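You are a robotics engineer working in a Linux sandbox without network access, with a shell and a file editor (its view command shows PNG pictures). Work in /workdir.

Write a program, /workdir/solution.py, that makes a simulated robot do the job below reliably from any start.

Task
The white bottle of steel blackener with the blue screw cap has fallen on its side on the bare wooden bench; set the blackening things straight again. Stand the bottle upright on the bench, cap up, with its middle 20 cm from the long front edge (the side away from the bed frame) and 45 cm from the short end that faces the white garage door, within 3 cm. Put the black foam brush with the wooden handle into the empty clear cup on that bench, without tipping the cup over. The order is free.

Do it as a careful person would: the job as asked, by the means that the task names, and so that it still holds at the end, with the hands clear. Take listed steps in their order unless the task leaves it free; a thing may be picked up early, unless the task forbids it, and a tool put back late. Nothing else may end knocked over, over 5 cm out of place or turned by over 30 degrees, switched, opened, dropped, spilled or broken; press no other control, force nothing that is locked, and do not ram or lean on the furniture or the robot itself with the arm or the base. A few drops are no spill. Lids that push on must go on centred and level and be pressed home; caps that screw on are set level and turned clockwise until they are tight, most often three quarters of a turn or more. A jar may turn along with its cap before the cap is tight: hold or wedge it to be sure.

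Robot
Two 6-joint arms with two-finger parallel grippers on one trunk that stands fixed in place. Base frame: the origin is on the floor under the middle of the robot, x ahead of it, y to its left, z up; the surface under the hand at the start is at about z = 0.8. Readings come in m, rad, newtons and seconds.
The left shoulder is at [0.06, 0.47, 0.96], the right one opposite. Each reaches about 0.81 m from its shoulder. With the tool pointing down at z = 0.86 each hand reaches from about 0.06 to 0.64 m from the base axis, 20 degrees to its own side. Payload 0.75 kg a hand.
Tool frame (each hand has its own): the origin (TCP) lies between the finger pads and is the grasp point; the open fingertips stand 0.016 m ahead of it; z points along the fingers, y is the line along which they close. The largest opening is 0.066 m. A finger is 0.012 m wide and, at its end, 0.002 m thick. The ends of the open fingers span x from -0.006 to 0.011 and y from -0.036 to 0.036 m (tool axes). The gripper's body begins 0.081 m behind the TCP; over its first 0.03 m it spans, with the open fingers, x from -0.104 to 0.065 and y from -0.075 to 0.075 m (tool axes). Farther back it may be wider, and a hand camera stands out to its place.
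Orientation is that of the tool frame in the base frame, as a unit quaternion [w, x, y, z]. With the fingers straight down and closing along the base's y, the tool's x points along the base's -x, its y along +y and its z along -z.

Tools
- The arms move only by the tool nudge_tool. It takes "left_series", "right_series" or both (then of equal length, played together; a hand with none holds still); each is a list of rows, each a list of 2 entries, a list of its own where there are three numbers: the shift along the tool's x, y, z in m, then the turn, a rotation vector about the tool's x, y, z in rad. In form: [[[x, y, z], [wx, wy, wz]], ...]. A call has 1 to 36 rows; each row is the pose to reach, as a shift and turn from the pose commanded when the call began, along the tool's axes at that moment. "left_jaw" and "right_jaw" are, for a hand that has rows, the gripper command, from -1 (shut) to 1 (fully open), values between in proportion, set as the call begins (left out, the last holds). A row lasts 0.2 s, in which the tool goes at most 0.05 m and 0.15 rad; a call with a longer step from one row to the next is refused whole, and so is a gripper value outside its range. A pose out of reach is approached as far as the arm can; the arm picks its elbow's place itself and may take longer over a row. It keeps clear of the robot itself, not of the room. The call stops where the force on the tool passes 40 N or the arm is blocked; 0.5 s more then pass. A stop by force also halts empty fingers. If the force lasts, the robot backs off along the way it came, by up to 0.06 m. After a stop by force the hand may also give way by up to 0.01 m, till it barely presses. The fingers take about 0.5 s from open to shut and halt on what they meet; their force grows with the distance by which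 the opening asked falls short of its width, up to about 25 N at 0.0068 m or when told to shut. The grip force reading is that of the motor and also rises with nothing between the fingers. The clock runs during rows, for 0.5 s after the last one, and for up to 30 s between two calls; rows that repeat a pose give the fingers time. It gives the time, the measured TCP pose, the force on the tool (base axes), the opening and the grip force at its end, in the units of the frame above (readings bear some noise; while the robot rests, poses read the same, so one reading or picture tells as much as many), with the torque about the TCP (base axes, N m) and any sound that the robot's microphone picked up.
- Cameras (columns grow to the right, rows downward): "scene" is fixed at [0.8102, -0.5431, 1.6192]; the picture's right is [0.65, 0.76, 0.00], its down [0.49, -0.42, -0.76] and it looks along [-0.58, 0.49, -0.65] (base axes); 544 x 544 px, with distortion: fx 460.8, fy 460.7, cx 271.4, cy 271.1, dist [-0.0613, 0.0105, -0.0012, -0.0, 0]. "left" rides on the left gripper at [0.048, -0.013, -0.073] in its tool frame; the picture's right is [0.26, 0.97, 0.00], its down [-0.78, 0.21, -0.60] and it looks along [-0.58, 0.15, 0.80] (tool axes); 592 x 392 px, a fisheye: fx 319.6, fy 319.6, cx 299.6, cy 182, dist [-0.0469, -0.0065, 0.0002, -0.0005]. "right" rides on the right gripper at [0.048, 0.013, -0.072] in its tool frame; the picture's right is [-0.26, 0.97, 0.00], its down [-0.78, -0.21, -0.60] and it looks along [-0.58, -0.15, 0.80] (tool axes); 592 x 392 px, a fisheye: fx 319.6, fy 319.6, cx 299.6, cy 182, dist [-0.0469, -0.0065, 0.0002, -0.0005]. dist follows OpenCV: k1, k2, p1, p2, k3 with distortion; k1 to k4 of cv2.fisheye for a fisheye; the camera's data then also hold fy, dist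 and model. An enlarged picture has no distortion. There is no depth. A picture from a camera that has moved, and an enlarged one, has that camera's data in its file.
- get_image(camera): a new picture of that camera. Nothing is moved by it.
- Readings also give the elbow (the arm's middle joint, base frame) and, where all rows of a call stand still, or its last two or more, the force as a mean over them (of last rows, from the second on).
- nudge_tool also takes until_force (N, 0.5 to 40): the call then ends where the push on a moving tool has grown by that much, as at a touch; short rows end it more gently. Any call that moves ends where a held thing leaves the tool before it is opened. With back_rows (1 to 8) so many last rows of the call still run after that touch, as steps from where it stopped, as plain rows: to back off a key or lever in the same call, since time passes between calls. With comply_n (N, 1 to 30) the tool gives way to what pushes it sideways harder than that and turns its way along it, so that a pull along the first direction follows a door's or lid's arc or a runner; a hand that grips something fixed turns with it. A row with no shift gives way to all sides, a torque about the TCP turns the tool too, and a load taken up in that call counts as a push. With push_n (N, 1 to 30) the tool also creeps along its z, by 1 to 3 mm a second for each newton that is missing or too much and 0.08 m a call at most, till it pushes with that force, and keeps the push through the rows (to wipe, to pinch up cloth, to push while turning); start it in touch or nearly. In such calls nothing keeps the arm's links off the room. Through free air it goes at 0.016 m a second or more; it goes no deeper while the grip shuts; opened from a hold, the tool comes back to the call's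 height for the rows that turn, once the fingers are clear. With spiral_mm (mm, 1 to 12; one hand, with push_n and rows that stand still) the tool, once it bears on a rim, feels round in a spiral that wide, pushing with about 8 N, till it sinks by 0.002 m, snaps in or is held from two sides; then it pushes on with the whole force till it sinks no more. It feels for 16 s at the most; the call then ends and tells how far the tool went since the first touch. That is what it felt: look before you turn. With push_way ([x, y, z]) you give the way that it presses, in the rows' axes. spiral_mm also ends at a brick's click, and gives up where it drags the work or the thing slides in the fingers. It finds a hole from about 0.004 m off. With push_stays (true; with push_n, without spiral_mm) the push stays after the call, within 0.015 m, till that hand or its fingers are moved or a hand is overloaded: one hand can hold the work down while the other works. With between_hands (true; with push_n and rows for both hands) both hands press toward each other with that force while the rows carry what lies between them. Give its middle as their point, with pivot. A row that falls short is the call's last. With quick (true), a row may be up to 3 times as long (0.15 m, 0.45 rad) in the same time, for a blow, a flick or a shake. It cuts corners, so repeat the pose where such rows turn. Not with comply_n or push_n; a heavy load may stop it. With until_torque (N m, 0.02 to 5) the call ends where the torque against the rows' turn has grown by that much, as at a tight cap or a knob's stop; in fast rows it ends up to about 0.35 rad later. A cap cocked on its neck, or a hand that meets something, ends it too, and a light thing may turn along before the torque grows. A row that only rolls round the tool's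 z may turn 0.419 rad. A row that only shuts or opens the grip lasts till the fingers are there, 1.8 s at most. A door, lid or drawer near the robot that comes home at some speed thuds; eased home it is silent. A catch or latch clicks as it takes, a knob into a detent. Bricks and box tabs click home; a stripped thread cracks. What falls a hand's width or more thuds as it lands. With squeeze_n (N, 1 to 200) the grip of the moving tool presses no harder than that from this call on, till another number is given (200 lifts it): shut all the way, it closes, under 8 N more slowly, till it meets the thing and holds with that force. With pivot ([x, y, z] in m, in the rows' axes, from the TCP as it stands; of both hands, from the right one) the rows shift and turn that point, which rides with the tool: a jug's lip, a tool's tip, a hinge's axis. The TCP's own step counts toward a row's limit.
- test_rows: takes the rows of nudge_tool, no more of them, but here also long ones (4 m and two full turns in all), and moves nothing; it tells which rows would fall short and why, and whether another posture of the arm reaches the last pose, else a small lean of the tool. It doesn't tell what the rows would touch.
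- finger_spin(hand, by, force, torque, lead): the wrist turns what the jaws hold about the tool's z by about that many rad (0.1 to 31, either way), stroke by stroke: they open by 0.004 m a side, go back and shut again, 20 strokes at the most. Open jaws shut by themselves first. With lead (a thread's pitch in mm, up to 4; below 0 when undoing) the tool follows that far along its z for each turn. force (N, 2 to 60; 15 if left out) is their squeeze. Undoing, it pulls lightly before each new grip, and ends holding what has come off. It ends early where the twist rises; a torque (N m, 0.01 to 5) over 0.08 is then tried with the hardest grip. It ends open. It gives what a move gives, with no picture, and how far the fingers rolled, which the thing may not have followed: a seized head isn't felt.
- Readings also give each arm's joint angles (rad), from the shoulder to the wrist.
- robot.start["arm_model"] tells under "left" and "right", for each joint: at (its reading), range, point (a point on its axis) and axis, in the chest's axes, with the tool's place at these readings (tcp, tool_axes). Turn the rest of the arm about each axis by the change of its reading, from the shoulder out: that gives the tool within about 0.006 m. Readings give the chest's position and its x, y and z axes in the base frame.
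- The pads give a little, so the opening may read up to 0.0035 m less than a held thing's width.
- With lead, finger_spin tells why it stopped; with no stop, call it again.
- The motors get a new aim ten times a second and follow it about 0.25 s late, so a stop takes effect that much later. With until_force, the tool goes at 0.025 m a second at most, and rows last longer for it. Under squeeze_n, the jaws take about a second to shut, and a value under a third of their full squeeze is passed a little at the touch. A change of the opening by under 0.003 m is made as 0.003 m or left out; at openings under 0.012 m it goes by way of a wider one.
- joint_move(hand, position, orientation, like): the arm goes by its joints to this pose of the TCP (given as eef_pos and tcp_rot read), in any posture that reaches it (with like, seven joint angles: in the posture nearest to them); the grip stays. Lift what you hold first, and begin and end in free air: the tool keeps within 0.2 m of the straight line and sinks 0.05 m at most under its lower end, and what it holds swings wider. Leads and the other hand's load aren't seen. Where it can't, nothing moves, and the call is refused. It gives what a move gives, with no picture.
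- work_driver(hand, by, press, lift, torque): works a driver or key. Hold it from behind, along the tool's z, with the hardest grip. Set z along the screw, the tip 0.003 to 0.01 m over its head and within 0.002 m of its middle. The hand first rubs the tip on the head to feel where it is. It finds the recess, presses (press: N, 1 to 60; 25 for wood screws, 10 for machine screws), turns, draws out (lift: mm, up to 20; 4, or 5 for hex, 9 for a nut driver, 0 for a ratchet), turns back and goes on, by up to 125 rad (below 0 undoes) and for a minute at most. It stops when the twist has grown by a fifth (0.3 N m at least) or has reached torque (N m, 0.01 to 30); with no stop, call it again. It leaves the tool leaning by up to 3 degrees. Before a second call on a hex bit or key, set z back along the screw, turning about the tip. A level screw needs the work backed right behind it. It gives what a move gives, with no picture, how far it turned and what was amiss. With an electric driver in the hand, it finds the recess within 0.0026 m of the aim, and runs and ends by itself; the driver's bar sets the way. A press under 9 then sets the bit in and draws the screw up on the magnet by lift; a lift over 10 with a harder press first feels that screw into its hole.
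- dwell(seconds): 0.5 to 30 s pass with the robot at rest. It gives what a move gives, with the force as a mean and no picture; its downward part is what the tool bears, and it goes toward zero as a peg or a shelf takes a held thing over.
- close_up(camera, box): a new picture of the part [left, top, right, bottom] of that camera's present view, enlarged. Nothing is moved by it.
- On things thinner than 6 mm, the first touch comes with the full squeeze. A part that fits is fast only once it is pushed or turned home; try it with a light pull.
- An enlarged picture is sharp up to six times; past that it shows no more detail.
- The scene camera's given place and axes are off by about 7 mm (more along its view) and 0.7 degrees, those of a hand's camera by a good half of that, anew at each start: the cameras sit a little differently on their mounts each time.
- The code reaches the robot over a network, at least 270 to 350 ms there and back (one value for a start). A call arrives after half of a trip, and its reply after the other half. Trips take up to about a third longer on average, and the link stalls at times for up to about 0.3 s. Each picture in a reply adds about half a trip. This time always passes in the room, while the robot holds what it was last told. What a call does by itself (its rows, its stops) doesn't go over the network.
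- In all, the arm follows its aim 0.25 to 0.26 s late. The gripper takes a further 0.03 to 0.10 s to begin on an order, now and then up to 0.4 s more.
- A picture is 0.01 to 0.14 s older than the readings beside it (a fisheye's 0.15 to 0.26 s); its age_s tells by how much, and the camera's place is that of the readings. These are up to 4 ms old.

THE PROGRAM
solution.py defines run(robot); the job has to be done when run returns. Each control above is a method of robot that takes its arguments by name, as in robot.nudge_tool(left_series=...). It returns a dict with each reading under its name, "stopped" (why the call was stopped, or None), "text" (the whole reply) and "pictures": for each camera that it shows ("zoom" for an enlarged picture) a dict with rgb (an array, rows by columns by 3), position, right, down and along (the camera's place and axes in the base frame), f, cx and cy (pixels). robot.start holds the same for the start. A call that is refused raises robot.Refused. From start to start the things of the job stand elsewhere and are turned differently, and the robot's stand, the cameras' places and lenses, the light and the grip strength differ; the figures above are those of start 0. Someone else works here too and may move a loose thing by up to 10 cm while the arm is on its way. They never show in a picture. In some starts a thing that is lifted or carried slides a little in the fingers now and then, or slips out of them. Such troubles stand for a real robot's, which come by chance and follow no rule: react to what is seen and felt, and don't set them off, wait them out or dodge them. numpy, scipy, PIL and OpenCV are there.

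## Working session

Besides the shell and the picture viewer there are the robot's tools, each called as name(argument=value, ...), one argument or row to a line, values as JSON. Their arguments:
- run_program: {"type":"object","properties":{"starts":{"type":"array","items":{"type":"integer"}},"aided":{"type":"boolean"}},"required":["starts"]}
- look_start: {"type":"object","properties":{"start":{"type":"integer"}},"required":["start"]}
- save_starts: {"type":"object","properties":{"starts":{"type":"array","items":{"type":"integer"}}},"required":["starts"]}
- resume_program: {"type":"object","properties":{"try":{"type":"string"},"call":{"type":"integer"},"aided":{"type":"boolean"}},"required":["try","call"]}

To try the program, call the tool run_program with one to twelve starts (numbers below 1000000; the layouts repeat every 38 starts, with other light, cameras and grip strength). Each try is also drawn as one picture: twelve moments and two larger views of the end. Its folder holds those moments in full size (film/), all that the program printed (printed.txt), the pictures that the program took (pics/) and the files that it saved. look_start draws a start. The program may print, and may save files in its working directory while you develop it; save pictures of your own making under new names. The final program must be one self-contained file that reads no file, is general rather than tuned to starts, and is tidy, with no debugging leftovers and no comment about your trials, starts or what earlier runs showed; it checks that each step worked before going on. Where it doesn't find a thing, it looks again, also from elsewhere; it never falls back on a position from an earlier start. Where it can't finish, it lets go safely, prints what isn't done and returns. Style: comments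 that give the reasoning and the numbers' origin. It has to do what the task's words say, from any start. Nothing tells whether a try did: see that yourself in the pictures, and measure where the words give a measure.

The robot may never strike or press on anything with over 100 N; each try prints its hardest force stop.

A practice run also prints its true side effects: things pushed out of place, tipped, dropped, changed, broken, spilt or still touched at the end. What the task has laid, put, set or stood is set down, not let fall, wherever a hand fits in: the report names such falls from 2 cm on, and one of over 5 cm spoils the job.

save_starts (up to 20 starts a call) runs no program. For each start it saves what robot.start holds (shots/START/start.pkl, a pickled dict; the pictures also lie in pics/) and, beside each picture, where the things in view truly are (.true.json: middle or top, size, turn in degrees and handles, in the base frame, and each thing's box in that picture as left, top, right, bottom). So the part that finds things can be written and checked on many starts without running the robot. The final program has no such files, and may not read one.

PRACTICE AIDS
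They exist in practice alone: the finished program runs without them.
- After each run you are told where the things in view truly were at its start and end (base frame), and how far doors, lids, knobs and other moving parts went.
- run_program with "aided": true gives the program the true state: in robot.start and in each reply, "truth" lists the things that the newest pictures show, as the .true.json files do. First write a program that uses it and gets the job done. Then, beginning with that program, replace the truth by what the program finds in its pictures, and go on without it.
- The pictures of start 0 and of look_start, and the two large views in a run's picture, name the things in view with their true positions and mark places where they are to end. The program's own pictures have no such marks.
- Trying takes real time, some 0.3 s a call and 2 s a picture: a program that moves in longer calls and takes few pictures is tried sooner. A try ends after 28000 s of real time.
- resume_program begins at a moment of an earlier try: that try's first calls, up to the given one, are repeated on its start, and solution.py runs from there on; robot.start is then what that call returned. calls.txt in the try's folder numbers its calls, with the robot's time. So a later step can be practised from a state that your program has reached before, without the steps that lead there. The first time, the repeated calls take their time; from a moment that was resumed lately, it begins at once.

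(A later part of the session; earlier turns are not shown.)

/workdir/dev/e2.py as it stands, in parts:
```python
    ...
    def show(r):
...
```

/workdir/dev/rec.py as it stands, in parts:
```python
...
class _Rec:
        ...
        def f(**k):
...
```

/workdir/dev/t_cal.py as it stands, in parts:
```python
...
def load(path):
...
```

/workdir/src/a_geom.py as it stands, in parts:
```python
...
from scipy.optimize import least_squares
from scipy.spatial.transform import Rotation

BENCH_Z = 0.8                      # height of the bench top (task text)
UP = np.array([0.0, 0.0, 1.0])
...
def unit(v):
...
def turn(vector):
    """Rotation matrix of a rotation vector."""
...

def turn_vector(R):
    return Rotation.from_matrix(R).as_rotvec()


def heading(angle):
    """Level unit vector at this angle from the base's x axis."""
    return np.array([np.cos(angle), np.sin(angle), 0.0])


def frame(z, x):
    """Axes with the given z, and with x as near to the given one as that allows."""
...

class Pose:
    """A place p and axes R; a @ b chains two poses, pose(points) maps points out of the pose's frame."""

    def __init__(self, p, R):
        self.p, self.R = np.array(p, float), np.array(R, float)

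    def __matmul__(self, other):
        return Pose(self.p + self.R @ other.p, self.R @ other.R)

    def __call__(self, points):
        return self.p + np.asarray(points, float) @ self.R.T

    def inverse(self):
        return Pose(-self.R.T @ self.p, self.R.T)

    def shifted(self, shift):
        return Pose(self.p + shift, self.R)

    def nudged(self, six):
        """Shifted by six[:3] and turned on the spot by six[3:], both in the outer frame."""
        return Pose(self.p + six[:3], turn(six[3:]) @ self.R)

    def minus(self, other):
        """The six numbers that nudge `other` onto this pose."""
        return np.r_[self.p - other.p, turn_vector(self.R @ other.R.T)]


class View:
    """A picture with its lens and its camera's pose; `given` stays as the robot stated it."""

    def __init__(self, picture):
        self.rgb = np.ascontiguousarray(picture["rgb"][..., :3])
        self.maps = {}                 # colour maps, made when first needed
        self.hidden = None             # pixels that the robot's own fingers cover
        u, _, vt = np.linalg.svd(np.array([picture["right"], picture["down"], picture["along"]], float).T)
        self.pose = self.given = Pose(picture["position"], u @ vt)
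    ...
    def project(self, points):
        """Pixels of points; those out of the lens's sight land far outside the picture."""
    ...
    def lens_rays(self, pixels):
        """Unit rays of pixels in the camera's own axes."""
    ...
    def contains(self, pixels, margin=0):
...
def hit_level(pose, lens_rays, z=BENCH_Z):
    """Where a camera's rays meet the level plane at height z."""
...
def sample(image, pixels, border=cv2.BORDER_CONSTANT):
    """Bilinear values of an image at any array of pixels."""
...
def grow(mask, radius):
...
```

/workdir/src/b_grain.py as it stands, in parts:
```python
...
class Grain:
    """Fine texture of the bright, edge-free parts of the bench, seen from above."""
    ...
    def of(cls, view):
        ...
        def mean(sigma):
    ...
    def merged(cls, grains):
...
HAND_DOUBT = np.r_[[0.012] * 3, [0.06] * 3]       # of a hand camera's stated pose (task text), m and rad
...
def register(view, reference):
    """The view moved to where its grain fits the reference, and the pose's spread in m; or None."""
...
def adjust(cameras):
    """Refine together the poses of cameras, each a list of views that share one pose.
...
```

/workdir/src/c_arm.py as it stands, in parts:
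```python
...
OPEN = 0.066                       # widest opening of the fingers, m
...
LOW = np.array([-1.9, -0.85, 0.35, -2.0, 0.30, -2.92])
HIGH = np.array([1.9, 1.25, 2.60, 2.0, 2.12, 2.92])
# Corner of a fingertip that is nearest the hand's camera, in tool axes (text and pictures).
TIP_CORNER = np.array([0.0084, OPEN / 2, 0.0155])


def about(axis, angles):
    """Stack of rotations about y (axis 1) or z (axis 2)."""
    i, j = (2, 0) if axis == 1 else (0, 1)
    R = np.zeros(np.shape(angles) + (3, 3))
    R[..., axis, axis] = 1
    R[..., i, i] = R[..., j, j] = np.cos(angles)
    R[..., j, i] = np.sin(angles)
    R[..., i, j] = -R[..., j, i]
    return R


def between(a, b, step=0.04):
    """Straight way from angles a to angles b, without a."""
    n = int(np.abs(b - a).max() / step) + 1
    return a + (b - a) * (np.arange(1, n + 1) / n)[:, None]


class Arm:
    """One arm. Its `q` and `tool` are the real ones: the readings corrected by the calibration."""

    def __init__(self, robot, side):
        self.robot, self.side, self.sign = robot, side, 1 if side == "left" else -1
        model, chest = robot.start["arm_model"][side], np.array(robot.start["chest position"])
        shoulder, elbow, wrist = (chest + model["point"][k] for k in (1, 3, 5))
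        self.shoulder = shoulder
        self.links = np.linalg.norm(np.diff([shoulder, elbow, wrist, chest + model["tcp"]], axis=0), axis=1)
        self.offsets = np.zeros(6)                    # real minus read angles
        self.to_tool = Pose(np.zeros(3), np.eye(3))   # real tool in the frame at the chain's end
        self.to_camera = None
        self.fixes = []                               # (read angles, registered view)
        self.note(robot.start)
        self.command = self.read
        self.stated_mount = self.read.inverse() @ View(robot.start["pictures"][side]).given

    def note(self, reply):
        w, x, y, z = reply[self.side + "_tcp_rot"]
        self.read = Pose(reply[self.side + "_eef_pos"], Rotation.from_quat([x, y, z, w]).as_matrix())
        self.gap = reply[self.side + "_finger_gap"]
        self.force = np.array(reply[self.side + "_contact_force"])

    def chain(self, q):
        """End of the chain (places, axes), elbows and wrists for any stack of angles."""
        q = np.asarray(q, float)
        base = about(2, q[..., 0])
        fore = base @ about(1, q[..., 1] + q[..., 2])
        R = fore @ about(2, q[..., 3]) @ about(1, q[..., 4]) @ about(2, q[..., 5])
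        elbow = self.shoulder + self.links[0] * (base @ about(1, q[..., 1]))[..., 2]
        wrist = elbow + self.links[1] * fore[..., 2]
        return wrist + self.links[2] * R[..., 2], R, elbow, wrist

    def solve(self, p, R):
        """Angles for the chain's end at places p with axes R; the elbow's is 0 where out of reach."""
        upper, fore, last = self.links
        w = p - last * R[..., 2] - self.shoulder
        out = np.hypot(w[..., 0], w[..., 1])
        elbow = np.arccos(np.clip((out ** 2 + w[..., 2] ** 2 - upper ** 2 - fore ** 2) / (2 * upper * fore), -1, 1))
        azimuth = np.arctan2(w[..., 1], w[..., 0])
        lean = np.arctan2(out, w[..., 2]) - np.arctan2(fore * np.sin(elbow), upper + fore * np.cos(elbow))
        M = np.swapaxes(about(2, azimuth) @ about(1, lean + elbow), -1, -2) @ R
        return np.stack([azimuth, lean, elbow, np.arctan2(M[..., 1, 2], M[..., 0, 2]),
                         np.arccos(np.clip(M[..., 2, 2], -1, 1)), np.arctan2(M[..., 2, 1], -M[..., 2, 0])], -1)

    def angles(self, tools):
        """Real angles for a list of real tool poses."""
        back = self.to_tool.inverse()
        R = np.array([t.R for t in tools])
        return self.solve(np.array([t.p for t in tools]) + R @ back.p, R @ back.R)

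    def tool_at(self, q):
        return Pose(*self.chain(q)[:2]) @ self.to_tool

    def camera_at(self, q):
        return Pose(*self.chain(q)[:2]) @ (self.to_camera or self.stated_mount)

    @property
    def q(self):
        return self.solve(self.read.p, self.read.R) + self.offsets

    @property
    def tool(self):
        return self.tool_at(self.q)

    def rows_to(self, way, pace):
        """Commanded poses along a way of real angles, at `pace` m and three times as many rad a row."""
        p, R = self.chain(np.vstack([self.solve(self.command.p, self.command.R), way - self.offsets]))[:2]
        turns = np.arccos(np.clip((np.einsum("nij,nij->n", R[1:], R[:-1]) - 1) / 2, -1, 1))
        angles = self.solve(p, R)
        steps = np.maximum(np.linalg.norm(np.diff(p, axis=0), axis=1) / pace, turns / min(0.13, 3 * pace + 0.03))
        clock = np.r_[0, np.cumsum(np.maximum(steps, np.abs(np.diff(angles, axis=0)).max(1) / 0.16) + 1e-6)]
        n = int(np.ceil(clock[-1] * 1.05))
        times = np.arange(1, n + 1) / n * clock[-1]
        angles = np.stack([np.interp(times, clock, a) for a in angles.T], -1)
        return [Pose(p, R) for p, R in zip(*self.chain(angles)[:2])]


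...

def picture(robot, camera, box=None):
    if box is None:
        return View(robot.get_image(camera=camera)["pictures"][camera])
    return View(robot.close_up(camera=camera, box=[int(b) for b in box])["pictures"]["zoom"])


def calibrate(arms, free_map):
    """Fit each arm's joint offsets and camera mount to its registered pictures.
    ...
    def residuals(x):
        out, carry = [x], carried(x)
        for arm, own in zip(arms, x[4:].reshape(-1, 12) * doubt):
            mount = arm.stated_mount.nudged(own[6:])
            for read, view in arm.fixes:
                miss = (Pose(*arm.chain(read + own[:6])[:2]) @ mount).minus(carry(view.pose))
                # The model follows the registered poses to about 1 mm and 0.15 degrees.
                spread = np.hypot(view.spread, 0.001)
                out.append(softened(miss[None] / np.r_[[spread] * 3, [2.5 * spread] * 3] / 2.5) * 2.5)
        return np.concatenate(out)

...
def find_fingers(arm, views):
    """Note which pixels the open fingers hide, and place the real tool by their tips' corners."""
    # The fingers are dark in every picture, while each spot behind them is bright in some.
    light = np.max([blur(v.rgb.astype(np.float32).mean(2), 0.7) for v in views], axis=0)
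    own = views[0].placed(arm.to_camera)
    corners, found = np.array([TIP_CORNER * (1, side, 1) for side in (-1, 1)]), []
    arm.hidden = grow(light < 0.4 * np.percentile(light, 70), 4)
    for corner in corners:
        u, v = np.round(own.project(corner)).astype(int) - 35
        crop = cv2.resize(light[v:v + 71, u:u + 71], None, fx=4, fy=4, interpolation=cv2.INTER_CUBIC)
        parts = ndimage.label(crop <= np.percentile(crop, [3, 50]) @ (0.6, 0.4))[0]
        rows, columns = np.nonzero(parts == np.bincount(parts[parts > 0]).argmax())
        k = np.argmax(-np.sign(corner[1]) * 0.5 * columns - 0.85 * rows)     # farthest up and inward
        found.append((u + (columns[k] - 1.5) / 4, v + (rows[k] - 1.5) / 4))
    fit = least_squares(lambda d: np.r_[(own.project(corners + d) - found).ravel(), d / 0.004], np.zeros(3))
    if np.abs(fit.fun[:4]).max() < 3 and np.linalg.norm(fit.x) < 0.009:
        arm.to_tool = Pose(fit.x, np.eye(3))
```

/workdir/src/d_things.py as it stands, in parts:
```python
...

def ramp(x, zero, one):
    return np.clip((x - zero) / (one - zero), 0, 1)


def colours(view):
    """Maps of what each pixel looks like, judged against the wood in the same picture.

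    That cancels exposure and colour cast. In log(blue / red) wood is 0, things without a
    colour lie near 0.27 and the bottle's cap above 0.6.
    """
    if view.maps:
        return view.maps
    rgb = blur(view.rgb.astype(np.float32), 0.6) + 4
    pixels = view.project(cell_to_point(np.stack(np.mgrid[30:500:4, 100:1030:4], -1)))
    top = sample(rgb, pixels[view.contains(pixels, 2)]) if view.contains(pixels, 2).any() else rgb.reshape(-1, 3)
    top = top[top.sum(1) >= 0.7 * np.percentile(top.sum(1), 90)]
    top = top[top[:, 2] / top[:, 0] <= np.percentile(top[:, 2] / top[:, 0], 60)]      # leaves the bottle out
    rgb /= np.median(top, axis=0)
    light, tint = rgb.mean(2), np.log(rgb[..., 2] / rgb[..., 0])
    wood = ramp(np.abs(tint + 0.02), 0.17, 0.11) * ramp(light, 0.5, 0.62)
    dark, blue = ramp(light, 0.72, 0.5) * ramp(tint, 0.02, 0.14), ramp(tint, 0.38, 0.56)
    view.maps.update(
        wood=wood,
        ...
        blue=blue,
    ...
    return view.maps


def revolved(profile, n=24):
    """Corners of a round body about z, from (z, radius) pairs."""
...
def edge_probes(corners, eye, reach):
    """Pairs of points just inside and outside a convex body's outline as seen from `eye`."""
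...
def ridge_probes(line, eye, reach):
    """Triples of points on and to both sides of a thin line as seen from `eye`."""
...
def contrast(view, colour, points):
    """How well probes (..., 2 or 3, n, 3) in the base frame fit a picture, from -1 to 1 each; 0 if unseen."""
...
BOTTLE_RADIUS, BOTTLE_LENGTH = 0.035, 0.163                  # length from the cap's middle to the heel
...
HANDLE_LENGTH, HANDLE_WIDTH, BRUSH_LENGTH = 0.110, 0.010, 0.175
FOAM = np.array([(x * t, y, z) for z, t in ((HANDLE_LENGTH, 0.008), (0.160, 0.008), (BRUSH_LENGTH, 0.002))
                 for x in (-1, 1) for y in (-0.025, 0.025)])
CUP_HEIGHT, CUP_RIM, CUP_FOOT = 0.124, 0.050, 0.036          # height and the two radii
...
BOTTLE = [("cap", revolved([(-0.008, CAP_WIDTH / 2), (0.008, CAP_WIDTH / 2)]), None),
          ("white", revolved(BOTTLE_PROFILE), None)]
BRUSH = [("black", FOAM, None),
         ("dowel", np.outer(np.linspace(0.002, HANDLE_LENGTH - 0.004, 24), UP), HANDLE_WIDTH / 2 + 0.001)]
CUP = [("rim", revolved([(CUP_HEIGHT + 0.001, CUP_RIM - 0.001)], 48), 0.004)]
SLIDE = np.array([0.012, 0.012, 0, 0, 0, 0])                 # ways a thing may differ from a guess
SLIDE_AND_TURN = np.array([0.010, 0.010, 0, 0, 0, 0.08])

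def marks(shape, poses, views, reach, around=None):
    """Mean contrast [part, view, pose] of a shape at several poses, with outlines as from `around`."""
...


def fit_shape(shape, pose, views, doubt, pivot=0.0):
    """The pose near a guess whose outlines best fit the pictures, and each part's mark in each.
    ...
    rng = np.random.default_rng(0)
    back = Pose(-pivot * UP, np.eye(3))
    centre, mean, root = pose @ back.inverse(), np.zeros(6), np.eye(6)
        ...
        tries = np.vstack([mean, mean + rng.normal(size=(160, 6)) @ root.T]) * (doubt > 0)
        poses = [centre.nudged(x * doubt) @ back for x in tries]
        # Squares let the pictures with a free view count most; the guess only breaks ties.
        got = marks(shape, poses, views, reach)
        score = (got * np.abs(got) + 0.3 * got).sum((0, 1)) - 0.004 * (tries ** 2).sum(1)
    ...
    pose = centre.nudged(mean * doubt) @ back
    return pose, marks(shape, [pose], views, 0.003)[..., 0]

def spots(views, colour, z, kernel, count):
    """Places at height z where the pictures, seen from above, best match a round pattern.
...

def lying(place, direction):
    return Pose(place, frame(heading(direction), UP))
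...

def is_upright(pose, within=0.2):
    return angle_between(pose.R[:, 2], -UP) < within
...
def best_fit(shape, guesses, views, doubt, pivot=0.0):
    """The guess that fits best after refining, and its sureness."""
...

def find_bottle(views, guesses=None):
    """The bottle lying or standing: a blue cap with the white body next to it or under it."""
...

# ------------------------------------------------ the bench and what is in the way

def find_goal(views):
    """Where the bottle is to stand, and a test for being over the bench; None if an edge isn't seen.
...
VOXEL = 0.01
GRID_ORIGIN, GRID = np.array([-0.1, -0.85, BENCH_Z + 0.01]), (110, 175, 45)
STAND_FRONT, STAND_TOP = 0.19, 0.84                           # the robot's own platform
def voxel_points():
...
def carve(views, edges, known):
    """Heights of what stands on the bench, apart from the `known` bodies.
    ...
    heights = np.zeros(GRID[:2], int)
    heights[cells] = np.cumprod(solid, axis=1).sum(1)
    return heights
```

View /workdir/dev/o.png

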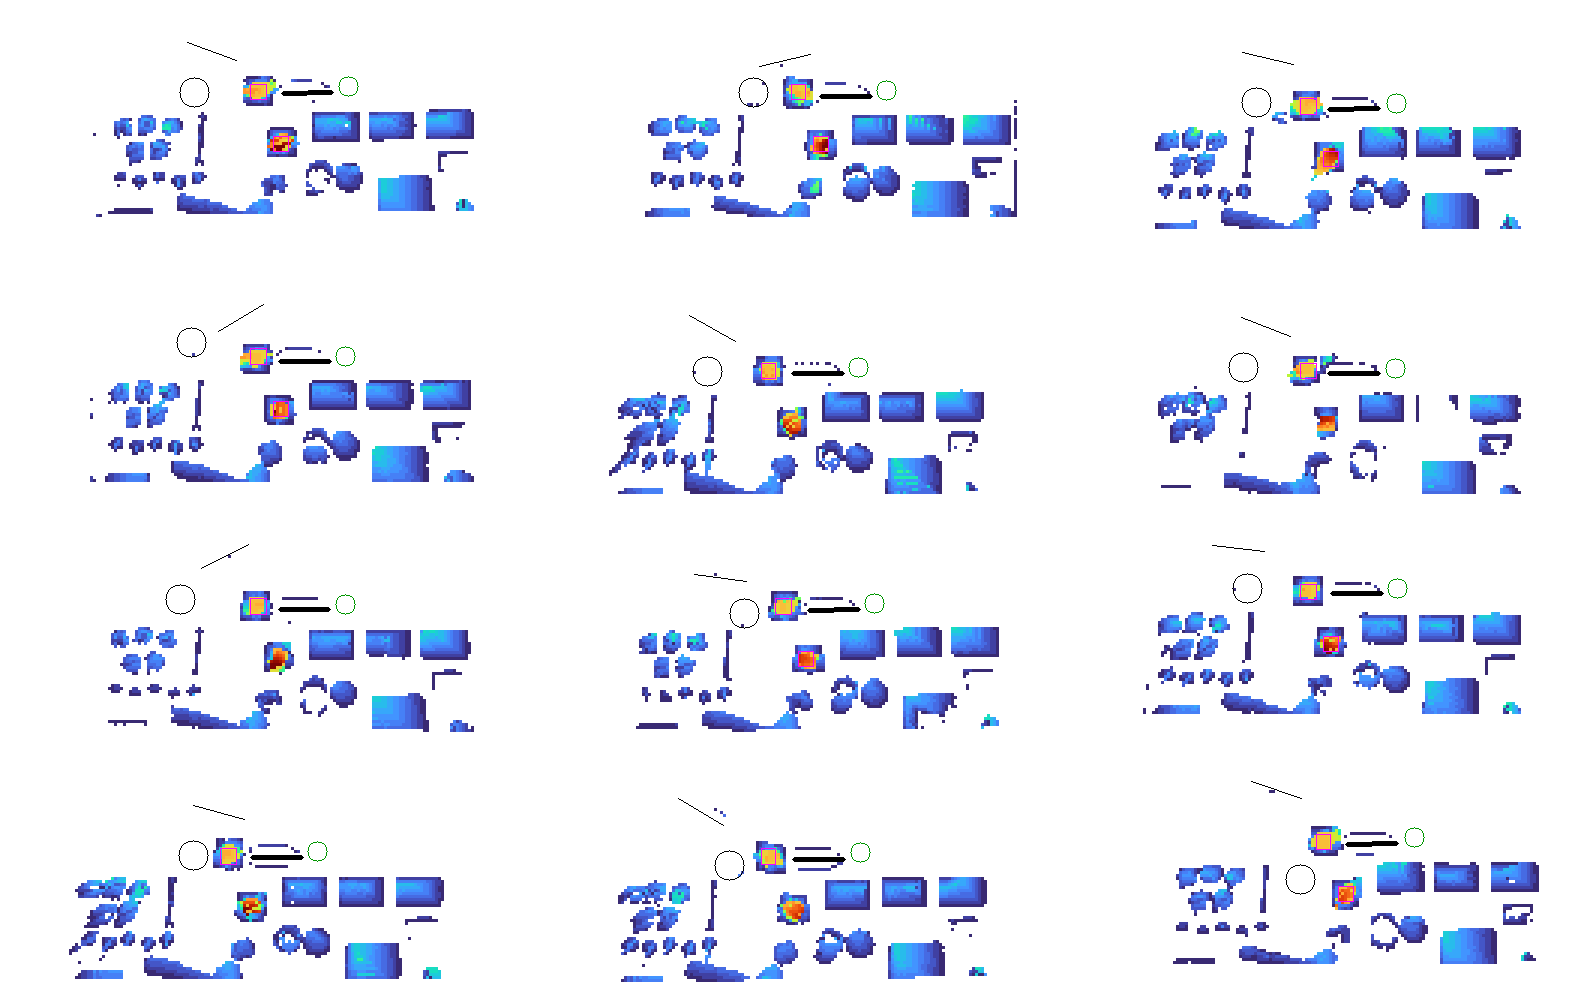

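```bash
cd /workdir && python - <<'E'
s=open('src/a_geom.py').read()
i=s.index('class Pose:');j=s.index('class View:')
s=s[:i]+'''def about(axis, angles):
    """Stack of rotations about y (axis 1) or z (axis 2)."""
    i, j = (2, 0) if axis == 1 else (0, 1)
    R = np.zeros(np.shape(angles) + (3, 3))
    R[..., axis, axis] = 1
    R[..., i, i] = R[..., j, j] = np.cos(angles)
    R[..., j, i] = np.sin(angles)
    R[..., i, j] = -R[..., j, i]
    return R


def ramp(x, zero, one):
    return np.clip((x - zero) / (one - zero), 0, 1)


class Pose:
    """A place p and axes R, or a stack of them.

    a @ b chains two poses, and pose(points) maps a point or a list of points out of its frame.
    """

    def __init__(self, p, R=np.eye(3)):
        p, R = np.asarray(p, float), np.asarray(R, float)
        stack = np.broadcast_shapes(p.shape[:-1], R.shape[:-2])
        self.p, self.R = np.broadcast_to(p, stack + (3,)), np.broadcast_to(R, stack + (3, 3))

    def __getitem__(self, index):
        return Pose(self.p[index], self.R[index])

    def __matmul__(self, other):
        return Pose(self.p + (self.R @ other.p[..., None])[..., 0], self.R @ other.R)

    def __call__(self, points):
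        turned = np.asarray(points, float) @ np.swapaxes(self.R, -1, -2)
        return turned + (self.p if np.ndim(points) == 1 else self.p[..., None, :])

    def inverse(self):
        return Pose((0, 0, 0), np.swapaxes(self.R, -1, -2)) @ Pose(-self.p)

    def shifted(self, shift):
        return Pose(self.p + shift, self.R)

    def nudged(self, six):
        """Shifted by six[:3] and turned on the spot by six[3:], both in the outer frame."""
        return Pose(self.p + six[..., :3], turn(six[..., 3:]) @ self.R)

    def minus(self, other):
        """The six numbers that nudge `other` onto this pose."""
        return np.r_[self.p - other.p, turn_vector(self.R @ other.R.T)]


'''+s[j:]
s=s.replace('''def turn_vector(R):
    return Rotation.from_matrix(R).as_rotvec()''','''def turn_vector(R):
    return Rotation.from_matrix(np.array(R)).as_rotvec()''')
s=s.replace('''    return np.array([np.cos(angle), np.sin(angle), 0.0])''','''    return np.stack([np.cos(angle), np.sin(angle), np.zeros(np.shape(angle))], -1)''')
open('src/a_geom.py','w').write(s)

s=open('src/c_arm.py').read()
i=s.index('def about(');j=s.index('def between(')
s=s[:i]+s[j:]
i=s.index('class Arm:');j=s.index('def picture(')
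s=s[:i]+'''class Arm:
    """One arm. Its `q` and `tool` are the real ones: the readings corrected by the calibration."""

    def __init__(self, robot, side):
        self.robot, self.side, self.sign = robot, side, 1 if side == "left" else -1
        model, chest = robot.start["arm_model"][side], np.array(robot.start["chest position"])
        shoulder, elbow, wrist = (chest + model["point"][k] for k in (1, 3, 5))
        self.shoulder = shoulder
        self.links = np.linalg.norm(np.diff([shoulder, elbow, wrist, chest + model["tcp"]], axis=0), axis=1)
        self.offsets = np.zeros(6)                    # real minus read angles
        self.to_tool = Pose((0, 0, 0))                # real tool in the frame at the chain's end
        self.fixes = []                               # (read angles, registered view)
        self.hidden = None                            # pixels of its camera that the open fingers cover
        self.sag = np.zeros(6)                        # read minus commanded angles, friction apart
        self.sides = np.zeros(6)                      # the way each joint last went
        self.note(robot.start)
        self.command = self.read
        self.to_camera = self.stated_mount = self.read.inverse() @ View(robot.start["pictures"][side]).given

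    def note(self, reply):
        w, x, y, z = reply[self.side + "_tcp_rot"]
        self.read = Pose(reply[self.side + "_eef_pos"], Rotation.from_quat([x, y, z, w]).as_matrix())
        self.gap = reply[self.side + "_finger_gap"]

    def chain(self, q):
        """Poses of the chain's end, and places of the elbow and wrist, for any stack of angles."""
        base = about(2, q[..., 0])
        fore = base @ about(1, q[..., 1] + q[..., 2])
        R = fore @ about(2, q[..., 3]) @ about(1, q[..., 4]) @ about(2, q[..., 5])
        elbow = self.shoulder + self.links[0] * (base @ about(1, q[..., 1]))[..., 2]
        wrist = elbow + self.links[1] * fore[..., 2]
        return Pose(wrist + self.links[2] * R[..., 2], R), elbow, wrist

    def solve(self, end):
        """Angles for poses of the chain's end; the elbow's is 0 where they are out of reach."""
        upper, fore, last = self.links
        w = end.p - last * end.R[..., 2] - self.shoulder
        out = np.hypot(w[..., 0], w[..., 1])
        elbow = np.arccos(np.clip((out ** 2 + w[..., 2] ** 2 - upper ** 2 - fore ** 2) / (2 * upper * fore), -1, 1))
        azimuth = np.arctan2(w[..., 1], w[..., 0])
        lean = np.arctan2(out, w[..., 2]) - np.arctan2(fore * np.sin(elbow), upper + fore * np.cos(elbow))
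        M = np.swapaxes(about(2, azimuth) @ about(1, lean + elbow), -1, -2) @ end.R
        return np.stack([azimuth, lean, elbow, np.arctan2(M[..., 1, 2], M[..., 0, 2]),
                         np.arccos(np.clip(M[..., 2, 2], -1, 1)), np.arctan2(M[..., 2, 1], -M[..., 2, 0])], -1)

    def angles(self, tools):
        return self.solve(tools @ self.to_tool.inverse())

    def tool_at(self, q):
        return self.chain(q)[0] @ self.to_tool

    def camera_at(self, q):
        return self.chain(q)[0] @ self.to_camera

    @property
    def q(self):
        return self.solve(self.read) + self.offsets

    @property
    def tool(self):
        return self.tool_at(self.q)

    def balls(self, q, gap):
        """Centres (..., n, 3) and radii of balls that cover the hand and the forearm; fingertips first."""
        end, elbow, wrist = self.chain(q)
        fingers = [(0.003, side * (gap / 2 + y), z, r) for y, z, r in FINGER_BALLS for side in (-1, 1)]
        hand = np.array(fingers + HAND_BALLS + [(0.054, -self.sign * 0.013, -0.081, 0.018)])
        fore = wrist[..., None, :] + (elbow - wrist)[..., None, :] * np.linspace(0, 1, 6)[:, None]
        return np.concatenate([(end @ self.to_tool)(hand[:, :3]), fore], -2), np.r_[hand[:, 3], [0.042] * 6]

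    def rows_to(self, way, pace):
        """Commanded poses along a way of real angles, at `pace` m and about three times as many rad a row.

        Each joint is aimed past its goal by its friction, on the side that it is going.
        """
        aims, last = [self.solve(self.command)], self.q
        for q in way:
            goes = np.abs(q - last) > 0.002           # less is the readings' noise
            self.sides, last = np.where(goes, np.sign(q - last), self.sides), np.where(goes, q, last)
            aims.append(q - self.offsets - self.sag + FRICTION * self.sides)
        aims = np.array(aims)
        ends = self.chain(aims)[0]
        turns = np.arccos(np.clip((np.einsum("nij,nij->n", ends.R[1:], ends.R[:-1]) - 1) / 2, -1, 1))
        steps = np.max([np.linalg.norm(np.diff(ends.p, axis=0), axis=1) / pace, turns / min(0.13, 3 * pace + 0.03),
                        np.abs(np.diff(aims, axis=0)).max(1) / 0.16], axis=0)
        clock = np.r_[0, np.cumsum(steps + 1e-6)]
        n = int(np.ceil(clock[-1] * 1.05))
        times = np.arange(1, n + 1) / n * clock[-1]
        return self.chain(np.stack([np.interp(times, clock, a) for a in aims.T], -1))[0]

    def follow(self, way, pace, touching=False, **options):
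        play({self: self.rows_to(way, pace)}, touching, **options)

    def settle(self, q, within=0.002):
        """Creep on till the readings put the tool at these angles."""
        for _ in range(3):
            miss = self.tool.minus(self.tool_at(q))
            if np.linalg.norm(miss[:3]) < within and np.linalg.norm(miss[3:]) < 8 * within:
                return
            self.follow([q], SLOW)

    def jaw(self, gap):
        return {self.side + "_jaw": float(2 * gap / OPEN - 1)}

    def grip(self, gap):
        """Open or shut the fingers on the spot."""
        play({self: self.command[[None] * 3][0, 0]}, True, **self.jaw(gap))


def play(moves, touching=False, **options):
    """Run {arm: stack of commanded poses} together; a stop by the robot raises Setback."""
    length = max(len(poses.p) for poses in moves.values()) + 1          # the extra row lets the arm catch up
    for first in range(0, length, 36):
        call, ends = dict(options), {}
        for arm, poses in moves.items():
            part = poses[np.minimum(np.arange(first, min(first + 36, length)), len(poses.p) - 1)]
            steps = arm.command.inverse() @ part
            call[arm.side + "_series"] = np.stack([steps.p, turn_vector(steps.R)], 1).tolist()
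            ends[arm] = part[-1]
        reply = arm.robot.nudge_tool(**call)
        for arm, end in ends.items():
            arm.note(reply)
            arm.command = arm.read if reply["stopped"] else end         # a stop resets the robot's aim
        if reply["stopped"]:
            raise Setback("the robot stopped: %s" % reply["stopped"])
    for arm in () if touching else moves:             # a touch would pass for sag
        arm.sag = np.clip(arm.solve(arm.read) - arm.solve(arm.command) + FRICTION * arm.sides, -0.05, 0.05)


'''+s[j:]
s=s.replace('''        play({self: self.command[[None] * 3][0, 0]}, True, **self.jaw(gap))''','''        play({self: self.command.shifted(np.zeros((3, 3)))}, True, **self.jaw(gap))''')
s=s.replace("(Pose(*arm.chain(read + own[:6])[:2]) @ mount)","(arm.chain(read + own[:6])[0] @ mount)")
s=s.replace("Pose(fit.x, np.eye(3))","Pose(fit.x)")
s=s.replace('''TIP_CORNER = np.array([0.0084, OPEN / 2, 0.0155])
''','''TIP_CORNER = np.array([0.0084, OPEN / 2, 0.0155])
# Balls round a finger (how far outside its pad, z, radius) and round the hand (x, y, z, radius).
FINGER_BALLS = [(0.002, 0.010, 0.007), (0.007, -0.010, 0.011), (0.013, -0.036, 0.017), (0.020, -0.066, 0.023)]
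HAND_BALLS = [(0, -0.05, -0.105, 0.03), (0, 0, -0.105, 0.03), (0, 0.05, -0.105, 0.03), (0, 0, -0.15, 0.042),
              (-0.082, 0, -0.105, 0.032), (-0.045, 0, -0.125, 0.028)]
# A joint comes to rest this far (rad) short of its aim; a little under what the readings show.
FRICTION = np.array([0.002, 0.012, 0.006, 0.002, 0.004, 0.002])
FAST, STEADY, SLOW = 0.04, 0.02, 0.01                 # m per row of 0.2 s


class Setback(Exception):
    """A step did not work out."""
''')
open('src/c_arm.py','w').write(s)

s=open('src/d_things.py').read()
s=s.replace('''def ramp(x, zero, one):
    return np.clip((x - zero) / (one - zero), 0, 1)


''','')
s=s.replace('''    rgb /= np.median(top, axis=0)
''','''    top = np.median(top, axis=0)
    rgb /= top
''')
s=s.replace('''    wood = ramp(np.abs(tint + 0.02), 0.17, 0.11) * ramp(light, 0.5, 0.62)
''','''    # Where the wood is overexposed its colour is lost, and only brightness tells it from steel.
    shade = 0.5 + 0.3 * ramp(top[1], 235, 255)
    wood = (ramp(np.abs(tint + 0.02), 0.17, 0.11) * ramp(light, shade, shade + 0.12)).astype(np.float32)
''')
i=s.index('def marks(');j=s.index('def fit_shape(')
s=s[:i]+'''def marks(shape, poses, views, reach):
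    """Mean contrast [part, view, pose] of a shape at a stack of poses, with the outlines of the first."""
    out = np.zeros((len(shape), len(views), len(poses.p)))
    for j, view in enumerate(views):
        eye = poses[0].inverse()(view.pose.p)
        least = 1.2 * np.linalg.norm(eye) / view.f[0]         # probes closer than a pixel see only blur
        for i, (colour, body, width) in enumerate(shape):
            probes = (edge_probes(body, eye, max(reach, least)) if width is None
                      else ridge_probes(body, eye, max(width, 1.5 * least)))
            points = poses(probes.reshape(-1, 3)).reshape((-1,) + probes.shape)
            out[i, j] = contrast(view, colour, points).mean(-1)
    return out


'''+s[j:]
s=s.replace("back = Pose(-pivot * UP, np.eye(3))","back = Pose(-pivot * UP)")
s=s.replace('''        poses = [centre.nudged(x * doubt) @ back for x in tries]
''','')
s=s.replace("got = marks(shape, poses, views, reach)","got = marks(shape, centre.nudged(tries * doubt) @ back, views, reach)")
s=s.replace("marks(shape, [pose], views, 0.003)","marks(shape, pose[None], views, 0.003)")
i=s.index('def lying(');j=s.index('def is_upright(')
s=s[:i]+'''def rod(place, direction, rise=0.0):
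    """Pose of the bottle or brush whose far end lies toward `direction` and `rise` rad below the near end."""
    return Pose(place, about(2, direction) @ about(1, np.pi / 2 + rise) @ about(2, np.pi))


def standing(place, direction=0.0):
    """The bottle upright on the bench."""
    return rod((place[0], place[1], BENCH_Z + BOTTLE_LENGTH), direction, np.pi / 2)


'''+s[j:]
i=s.index('def find_bottle(');j=s.index('# ------------------------------------------------ the bench and')
s=s[:i]+'''def find_bottle(views, guesses):
    """The bottle lying or standing: a blue cap with the white body next to it or under it."""
    def cap(r):
        return (r < 0.012) - 0.1 * ((r > 0.024) & (r < 0.036))

    found = [rod(place, a) for place in spots(views, "blue", BENCH_Z + BOTTLE_RADIUS, cap, 5)
             for a in np.radians(np.arange(0, 360, 12))]
    found += [standing(place) for place in spots(views, "blue", BENCH_Z + BOTTLE_LENGTH, cap, 4)]
    found.sort(key=lambda guess: -marks(BOTTLE, guess[None], views, 0.009).sum())
    return best_fit(BOTTLE, guesses + found[:3], views, lambda g: SLIDE if is_upright(g) else SLIDE_AND_TURN, 0.03)


def find_brush(views, guesses):
    """The brush lying flat: a black patch of the foam's size with a pale round handle on it."""
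    def foam(r):
        return (r < 0.024) - 0.25 * ((r > 0.046) & (r < 0.06))

    # Steps of 2 degrees and 4 mm cannot miss a handle 10 mm wide; each sector shares its outlines.
    turns, aside = (a.ravel() for a in np.meshgrid(np.radians(np.roll(np.arange(0, 30, 2), 8)), np.arange(-2, 3) * 0.004))
    to_end, found = Pose(np.stack([0 * aside, aside, 0 * aside - FOAM[:, 2].mean()], -1)), []
    for place in spots(views, "black", BENCH_Z + 0.008, foam, 8):
        for sector in np.radians(np.arange(0, 360, 30)):
            poses = rod(place, sector + turns) @ to_end
            black, handle = marks(BRUSH, poses, views, 0.008).clip(0).sum(1)
            score = handle * np.sqrt(black)
            found.append((score.max(), poses[score.argmax()]))
    found.sort(key=lambda pair: -pair[0])
    return best_fit(BRUSH, guesses + [pose for _, pose in found[:3]], views, lambda g: 0.6 * SLIDE_AND_TURN, 0.1)


def find_cup(views, guesses):
    """The cup standing: its rolled rim is a thin bright ring at one height in every picture."""
    def ring(r):
        return np.exp(-((r - CUP_RIM + 0.001) / 0.002) ** 2)

    found = [Pose(place - CUP_HEIGHT * UP) for place in spots(views, "rim", BENCH_Z + CUP_HEIGHT, ring, 3)]
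    return best_fit(CUP, guesses + found, views, lambda g: 0.4 * SLIDE)


# Each thing's finder, the sureness that counts as seen (twice what other things reach), its
# middle, and the convex bodies that it fills.
CUP_BODY = revolved([(0, CUP_FOOT + 0.002), (CUP_HEIGHT + 0.002, CUP_RIM + 0.002)])
THINGS = {"bottle": (find_bottle, 0.35, 0.06 * UP, [body for _, body, _ in BOTTLE]),
          "brush": (find_brush, 0.25, 0.08 * UP, [FOAM, revolved([(0, 0.005), (HANDLE_LENGTH, 0.005)], 8)]),
          "cup": (find_cup, 0.22, 0.10 * UP, [CUP_BODY])}


'''+s[j:]
s=s.replace('''    heights[cells] = np.cumprod(solid, axis=1).sum(1)
    return heights
''','''    heights[cells] = np.cumprod(solid, axis=1).sum(1)
    # Low specks, and low rims round the known bodies, are knots and shadows.
    near = np.zeros(GRID[:2], np.uint8)
    for corners in known:
        outline = np.round((corners - GRID_ORIGIN)[:, 1::-1] / VOXEL).astype(np.int32)
        cv2.fillConvexPoly(near, cv2.convexHull(outline), 1)
    parts = ndimage.label(heights > 0, np.ones((3, 3)))[0]
    heights[(heights <= 2) & (grow(near, 2) | (np.bincount(parts.ravel())[parts] < 5))] = 0
    return heights


def distance_field(heights):
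    """Distance from each voxel to what stands on the bench and to the robot's platform."""
    points = voxel_points()
    solid = (np.arange(GRID[2]) < heights[..., None]) | ((points[..., 0] < STAND_FRONT) & (points[..., 2] < STAND_TOP))
    return (ndimage.distance_transform_edt(~solid) - 0.5).astype(np.float32) * VOXEL


def to_cylinder(points, pose, low, high, radius, hollow=False):
    """Distance from points to a cylinder round a pose's z, or only to its wall."""
    x, y, z = np.moveaxis(pose.inverse()(points), -1, 0)
    across, along = np.hypot(x, y) - radius, np.maximum(low - z, z - high)
    if hollow:
        across = np.abs(across)
    return np.hypot(across.clip(0), along.clip(0)) + np.maximum(across, along).clip(None, 0)
''')
open('src/d_things.py','w').write(s)
E
cat > src/e_place.py <<'E'


# --------------------------------------------- the workplace: looking and moving

# The left hand's first looks (the right one mirrors them): place, way of the fingers, and azimuth
# of the tool's x in degrees. They stay 0.35 m over the bench, show the work from all sides and
# turn every joint, which the calibration needs.
SURVEY = [((0.30, 0.47, 1.16), (0, 0, -1), 180), ((0.26, 0.22, 1.17), (0.3, 0, -1), 175),
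          ((0.37, 0.17, 1.16), (0.15, -0.3, -1), 100), ((0.52, 0.37, 1.15), (0.35, -0.3, -1), 60),
          ((0.40, 0.30, 1.15), (0.25, 0.35, -1), -125)]
AREAS = np.array([(0.47, y, 0.82) for y in (-0.25, 0.05, 0.35)])       # 0.24 m round these is in reach
EFFORT = np.array([1, 1, 0.8, 0.5, 0.5, 0.25])        # how much a joint's turn sweeps the hand about
ROOM = 0.035                                          # m to keep from things: thrice the arm's lag


def joint_room(q):
    """How far (rad) angles are from their nearest limit; negative beyond it."""
    return np.minimum(q - LOW, HIGH - q).min(-1)


class Workplace:
    """The arms and cameras in one calibrated frame, and what is known of the bench."""

    def __init__(self, robot):
        self.robot = robot
        self.arms = [Arm(robot, side) for side in ("left", "right")]
        self.scene = View(robot.start["pictures"]["scene"])
        self.things = dict.fromkeys(THINGS)           # latest pose of each; None while held or lost
        self.reference = self.field = self.edges = self.goal = None
        self.rng = np.random.default_rng(0)

    def other(self, arm):
        return self.arms[arm is self.arms[0]]

    @staticmethod
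    def posture(arm, look, lift=0.0):
        place, way, azimuth = look
        mirror = np.array([1, arm.sign, 1])
        return arm.angles(Pose(mirror * place + lift * UP, frame(mirror * way, mirror * heading(np.radians(azimuth)))))

    def close_up(self, camera, view, target, radius):
        """An enlarged picture of the ball round `target`, placed like `view`; None if it isn't in sight."""
        size, pixel = np.array(view.rgb.shape[1::-1]) - 1, view.project(target)
        if not view.contains(pixel):
            return None
        half = int(np.clip(radius * view.f[0] / np.linalg.norm(target - view.pose.p), 45, size.min() // 2))
        middle = np.clip(pixel, half, size - half).astype(int)
        zoom = picture(self.robot, camera, np.r_[middle - half, middle + half]).placed(view.pose)
        if view.hidden is not None:
            pixels = np.stack(np.meshgrid(*map(np.arange, zoom.rgb.shape[1::-1])), -1)
            zoom.hidden = sample(view.hidden.astype(np.float32), view.project(view.pose(zoom.lens_rays(pixels)))) > 0.5
        return zoom

    def survey(self):
        """Look all round, calibrate cameras and arms on the wood's grain, and map the bench."""
        scene, grains, shots, placed = [self.scene], [Grain.of(self.scene)], [], {}
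        for lift in (0.0, -0.025):                    # the second round only if too little was made out
            for look in SURVEY:
                play({arm: arm.rows_to(between(arm.q, self.posture(arm, look, lift)), FAST) for arm in self.arms},
                     left_jaw=1, right_jaw=1)
                if look is SURVEY[0]:                 # the arms are out of the scene camera's way
                    tiles = [v for v in (self.close_up("scene", self.scene, a, 0.24) for a in AREAS) if v]
                    scene, grains = scene + tiles, grains + [Grain.of(v) for v in tiles]
                shots += [(arm, arm.solve(arm.read), picture(self.robot, arm.side)) for arm in self.arms]
            for k in 2 * list(range(len(shots))):     # each placed picture widens the map for the rest
                view = None if k in placed else register(shots[k][2], Grain.merged(grains))
                if view:
                    placed[k] = view
                    grains.append(Grain.of(view))
            if all(sum(shots[k][0] is arm for k in placed) >= 3 for arm in self.arms):
                break
        else:
            raise Setback("the hands' cameras could not be placed on the bench")
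        scene, *hands = adjust([scene] + [[view] for view in placed.values()])
        for k, (view,) in zip(placed, hands):
            shots[k][0].fixes.append((shots[k][1], view))
        carry = calibrate(self.arms, free_map=True)
        views = [view.placed(carry(view.pose)) for view in scene]
        self.scene = views[0]
        for arm in self.arms:
            find_fingers(arm, [view for owner, _, view in shots if owner is arm])
            for _, view in arm.fixes:
                view.hidden = arm.hidden
                views.append(view)
        self.reference = Grain.merged([Grain.of(view) for view in views])
        measured = find_goal(views)
        if measured is None:
            raise Setback("the bench's edges were not made out")
        self.goal, self.edges = measured
        for name in THINGS:
            self.locate(name, views[1:])
        known = [pose(body) for name, pose in self.things.items() if pose for body in THINGS[name][3]]
        self.field = distance_field(carve(views, self.edges, known))

    def look(self, target, radius, arms):
        """New pictures of the ball round `target` from the scene camera and from these empty hands."""
        views = [self.close_up("scene", self.scene, target, radius)]
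        for arm in arms:
            view = picture(self.robot, arm.side).placed(arm.camera_at(arm.q))
            view.hidden = arm.hidden
            fix = register(view, self.reference)
            print("   fix", arm.side, fix and ((fix.pose.minus(view.pose) * 1e3).round(1), fix.good, round(fix.spread * 1e3, 1)))  #DBG
            # Farther from the calibrated arm's word than this, the match is a false one.
            if fix and np.all(np.abs(fix.pose.minus(view.pose)) < HAND_DOUBT * 0.6 + 3 * fix.spread):
                arm.fixes.append((arm.solve(arm.read), fix))
                calibrate([arm], free_map=False)
                view = fix if fix.spread < 0.0015 else view.placed(arm.camera_at(arm.q))
            views.append(view)
            if np.linalg.norm(target - view.pose.p) > 1.6 * radius:
                views.append(self.close_up(arm.side, view, target, radius))
        return [view for view in views if view]

    def locate(self, name, views):
        """Update a thing's pose from these pictures; tells whether it was seen."""
        finder, enough = THINGS[name][:2]
        pose, sure = finder(views, [self.things[name]] if self.things[name] else [])
        print("  ", name, "sure %.2f" % sure, pose and (pose.p.round(4), pose.R[:, 2].round(2)))  #DBG
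        if sure >= enough:
            self.things[name] = pose
        return sure >= enough

    def middle(self, name):
        return self.things[name](THINGS[name][2])

    def seek(self, name, first=None):
        """Look for a thing from fresh sides: where it should be, then all over the bench."""
        if first is None and self.things[name]:
            first = self.middle(name)
        for target in ([] if first is None else [first]) + 2 * list(AREAS):
            movers = [arm for arm in self.arms if arm.gap > OPEN - 0.004]
            for arm in movers:
                near = self.posture(arm, SURVEY[self.rng.integers(1, len(SURVEY) - 1)])
                self.watch(arm, target, near, 0.35)
            if self.locate(name, self.look(target, 0.22, movers)):
                return
        self.things[name] = None
        raise Setback("the %s was not found" % name)

    def free_space(self, points, ignore=(), hollow=False):
        """Distance from points to whatever stands on the bench."""
        cells = np.moveaxis((points - GRID_ORIGIN) / VOXEL, -1, 0)
        room = ndimage.map_coordinates(self.field, cells, order=1, mode="nearest")
        sizes = {"bottle": (0, BOTTLE_LENGTH, BOTTLE_RADIUS), "cup": (0, CUP_HEIGHT, CUP_RIM, hollow),
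                 "brush": (0, BRUSH_LENGTH, 0.015)}
        for name, pose in self.things.items():
            if pose and name not in ignore:
                room = np.minimum(room, to_cylinder(points, pose, *sizes[name]))
        return room

    def clearance(self, arm, q, gap, ignore=(), hollow=False, low=False):
        """Least distance from the arm at each of a stack of angles to things and to the bench.

        With `low` the fingers may come down to the bench.
        """
        centres, radii = arm.balls(q, gap)
        room = self.free_space(centres, ignore, hollow) - radii
        height = centres[..., 2] - BENCH_Z - radii
        return np.minimum(room.min(-1), height[..., 2 * len(FINGER_BALLS) * low:].min(-1))

    def apart(self, arm, q, other_q):
        """Least distance from the arm at each of a stack of angles to the other one along a way."""
        centres, radii = arm.balls(q, OPEN)
        others = self.other(arm).balls(other_q, OPEN)[0].reshape(-1, 3)
        return (cKDTree(others).query(centres)[0] - radii).min(-1) - 0.035

    def travel(self, arm, goal, load=None, pace=FAST):
        """Go to these angles through free air; `load` is balls (x, y, z, radius) in the tool's frame."""
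        start = arm.q

        def room(q):
            free = np.minimum(self.clearance(arm, q, arm.gap), self.apart(arm, q, self.other(arm).q) - 0.02)
            if load is None:
                return free, 0.0
            centres = arm.tool_at(q)(load[:, :3])
            free = np.minimum(free, (np.minimum(self.free_space(centres), centres[..., 2] - BENCH_Z) - load[:, 3]).min(-1))
            # Should the load slip, it is to land on the bench, and from no great height.
            x, _, z = np.moveaxis(self.edges.inverse()(centres.mean(-2)), -1, 0)
            return free, 6 * ramp(x, 0.10, 0.0) + 2 * ramp(z, 0.15, 0.45)

        least = min(room(np.array([start, goal]))[0].min() - 0.004, 0.015)
        share = np.linspace(0, 1, 41)[:, None]
        best, shift = (np.inf, None), np.zeros((2, 6))
        for spread in (0.0, 0.35, 0.2, 0.1, 0.6, 0.3, 0.15):
            # Bow the straight way by two humps, an early and a late one.
            humps = shift + spread * self.rng.normal(size=(250 if spread else 1, 2, 1, 6))[:, :, 0]
            ways = (start + (goal - start) * share + 6.75 * share * (1 - share)
                    * ((1 - share) * humps[:, :1] + share * humps[:, 1:]))
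            free, risk = room(ways)
            steps = np.linalg.norm(np.diff(ways, axis=1) * EFFORT, axis=-1)
            beyond = (np.minimum(joint_room(ways[:, [0, -1]]).min(), 0) - joint_room(ways)).clip(0).max(1)
            cost = (steps * (1 + risk + 40 * ramp(free, ROOM, -ROOM) ** 2)[:, 1:]).sum(1)
            cost += 1000 * ((least - free.min(1)).clip(0) + beyond)
            k = cost.argmin()
            if cost[k] < best[0]:
                best, shift = (cost[k], ways[k], free[k].min() >= least and beyond[k] < 0.02), humps[k]
            if best[2] and (spread == 0.1 or load is None and free[k, 2:-2].min() > ROOM):
                break
        if not best[2]:
            raise Setback("no free way for the %s arm" % arm.side)
        arm.follow(best[1][1:], pace)

    def watch(self, arm, target, near, distance, other_way=None):
        """Bring a hand's camera to a free view of `target`, in a posture like `near`.

        It keeps off `other_way`, the angles that the other arm is about to go through.
        """
        azimuth, slope, reach, roll = (a.ravel() for a in np.meshgrid(
            np.radians(np.arange(0, 360, 20)), np.radians([30, 45, 60, 75]), distance * np.array([0.8, 1, 1.3, 1.7]),
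            np.radians(np.arange(0, 360, 30))))
        sight = rod(target, azimuth, slope) @ Pose(-reach[:, None] * UP, about(2, roll))
        # The target is to show above the fingertips, 16 degrees from the tool's z.
        q = arm.angles(sight @ Pose((0, 0, 0), about(1, 0.28)) @ Pose(-arm.to_camera.p))
        able = joint_room(q) > 0.05
        q, slope, reach, eyes = q[able], slope[able], reach[able], sight.p[able]
        other_q = np.vstack([self.other(arm).q] + ([] if other_way is None else [other_way]))
        free = np.minimum(self.clearance(arm, q, OPEN), self.apart(arm, q, other_q) - 0.04)
        line = target + unit(eyes - target)[:, None] * np.linspace(0.05, 1, 20)[:, None] * reach[:, None, None]
        blocked = self.free_space(line, THINGS).min(1)
        if other_way is not None:
            balls = cKDTree(self.other(arm).balls(other_way[-1], 0)[0][4:])
            blocked = np.minimum(blocked, balls.query(line)[0].min(1) - 0.03)
        camera = arm.camera_at(q)
        ahead = self.edges.inverse()(hit_level(Pose((0, 0, 0)), camera.R[..., 2], 0) + camera.p
                                     + camera.R[..., 2] * ((BENCH_Z - camera.p[:, 2]) / np.minimum(camera.R[:, 2, 2], -0.1))[:, None])
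        cost = (0.6 * np.linalg.norm((q - near) * EFFORT, axis=1) + np.abs(np.log(reach / distance))
                + 0.8 * ramp(slope, 1.1, 0.3) + 2 * ramp(blocked, 0.03, 0) + 1000 * (ROOM + 0.01 - free).clip(0)
                # The grain has to fill much of the picture.
                + 1.5 * ramp(np.linalg.norm(ahead - self.edges.inverse()(target), axis=1), 0.12, 0.5)
                + ramp(ahead[:, 0], 0.08, -0.05)
                # A side that the scene camera doesn't see tells more.
                + 0.6 * ramp(unit(eyes - target) @ unit(self.scene.pose.p - target), 0.6, 1))
        if len(cost) and cost.min() < 10:
            self.travel(arm, q[cost.argmin()])

    def park(self, arm):
        self.travel(arm, self.posture(arm, SURVEY[0]))
E
python - <<'E'
s=open('/workdir/src/e_place.py').read()
s=s.replace('''        ahead = self.edges.inverse()(hit_level(Pose((0, 0, 0)), camera.R[..., 2], 0) + camera.p
                                     + camera.R[..., 2] * ((BENCH_Z - camera.p[:, 2]) / np.minimum(camera.R[:, 2, 2], -0.1))[:, None])
''','''        axis = camera.R[..., 2]
        ahead = self.edges.inverse()(camera.p + axis * (BENCH_Z - camera.p[:, 2:]) / np.minimum(axis[:, 2:], -0.1))
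''')
s=s.replace("size=(250 if spread else 1, 2, 1, 6))[:, :, 0]","size=(250 if spread else 1, 2, 6))")
open('/workdir/src/e_place.py','w').write(s)
s=open('/workdir/src/a_geom.py').read()
s=s.replace("from scipy.spatial.transform","from scipy.spatial import cKDTree\nfrom scipy.spatial.transform")
open('/workdir/src/a_geom.py','w').write(s)
E
```

```text
(no output)
```

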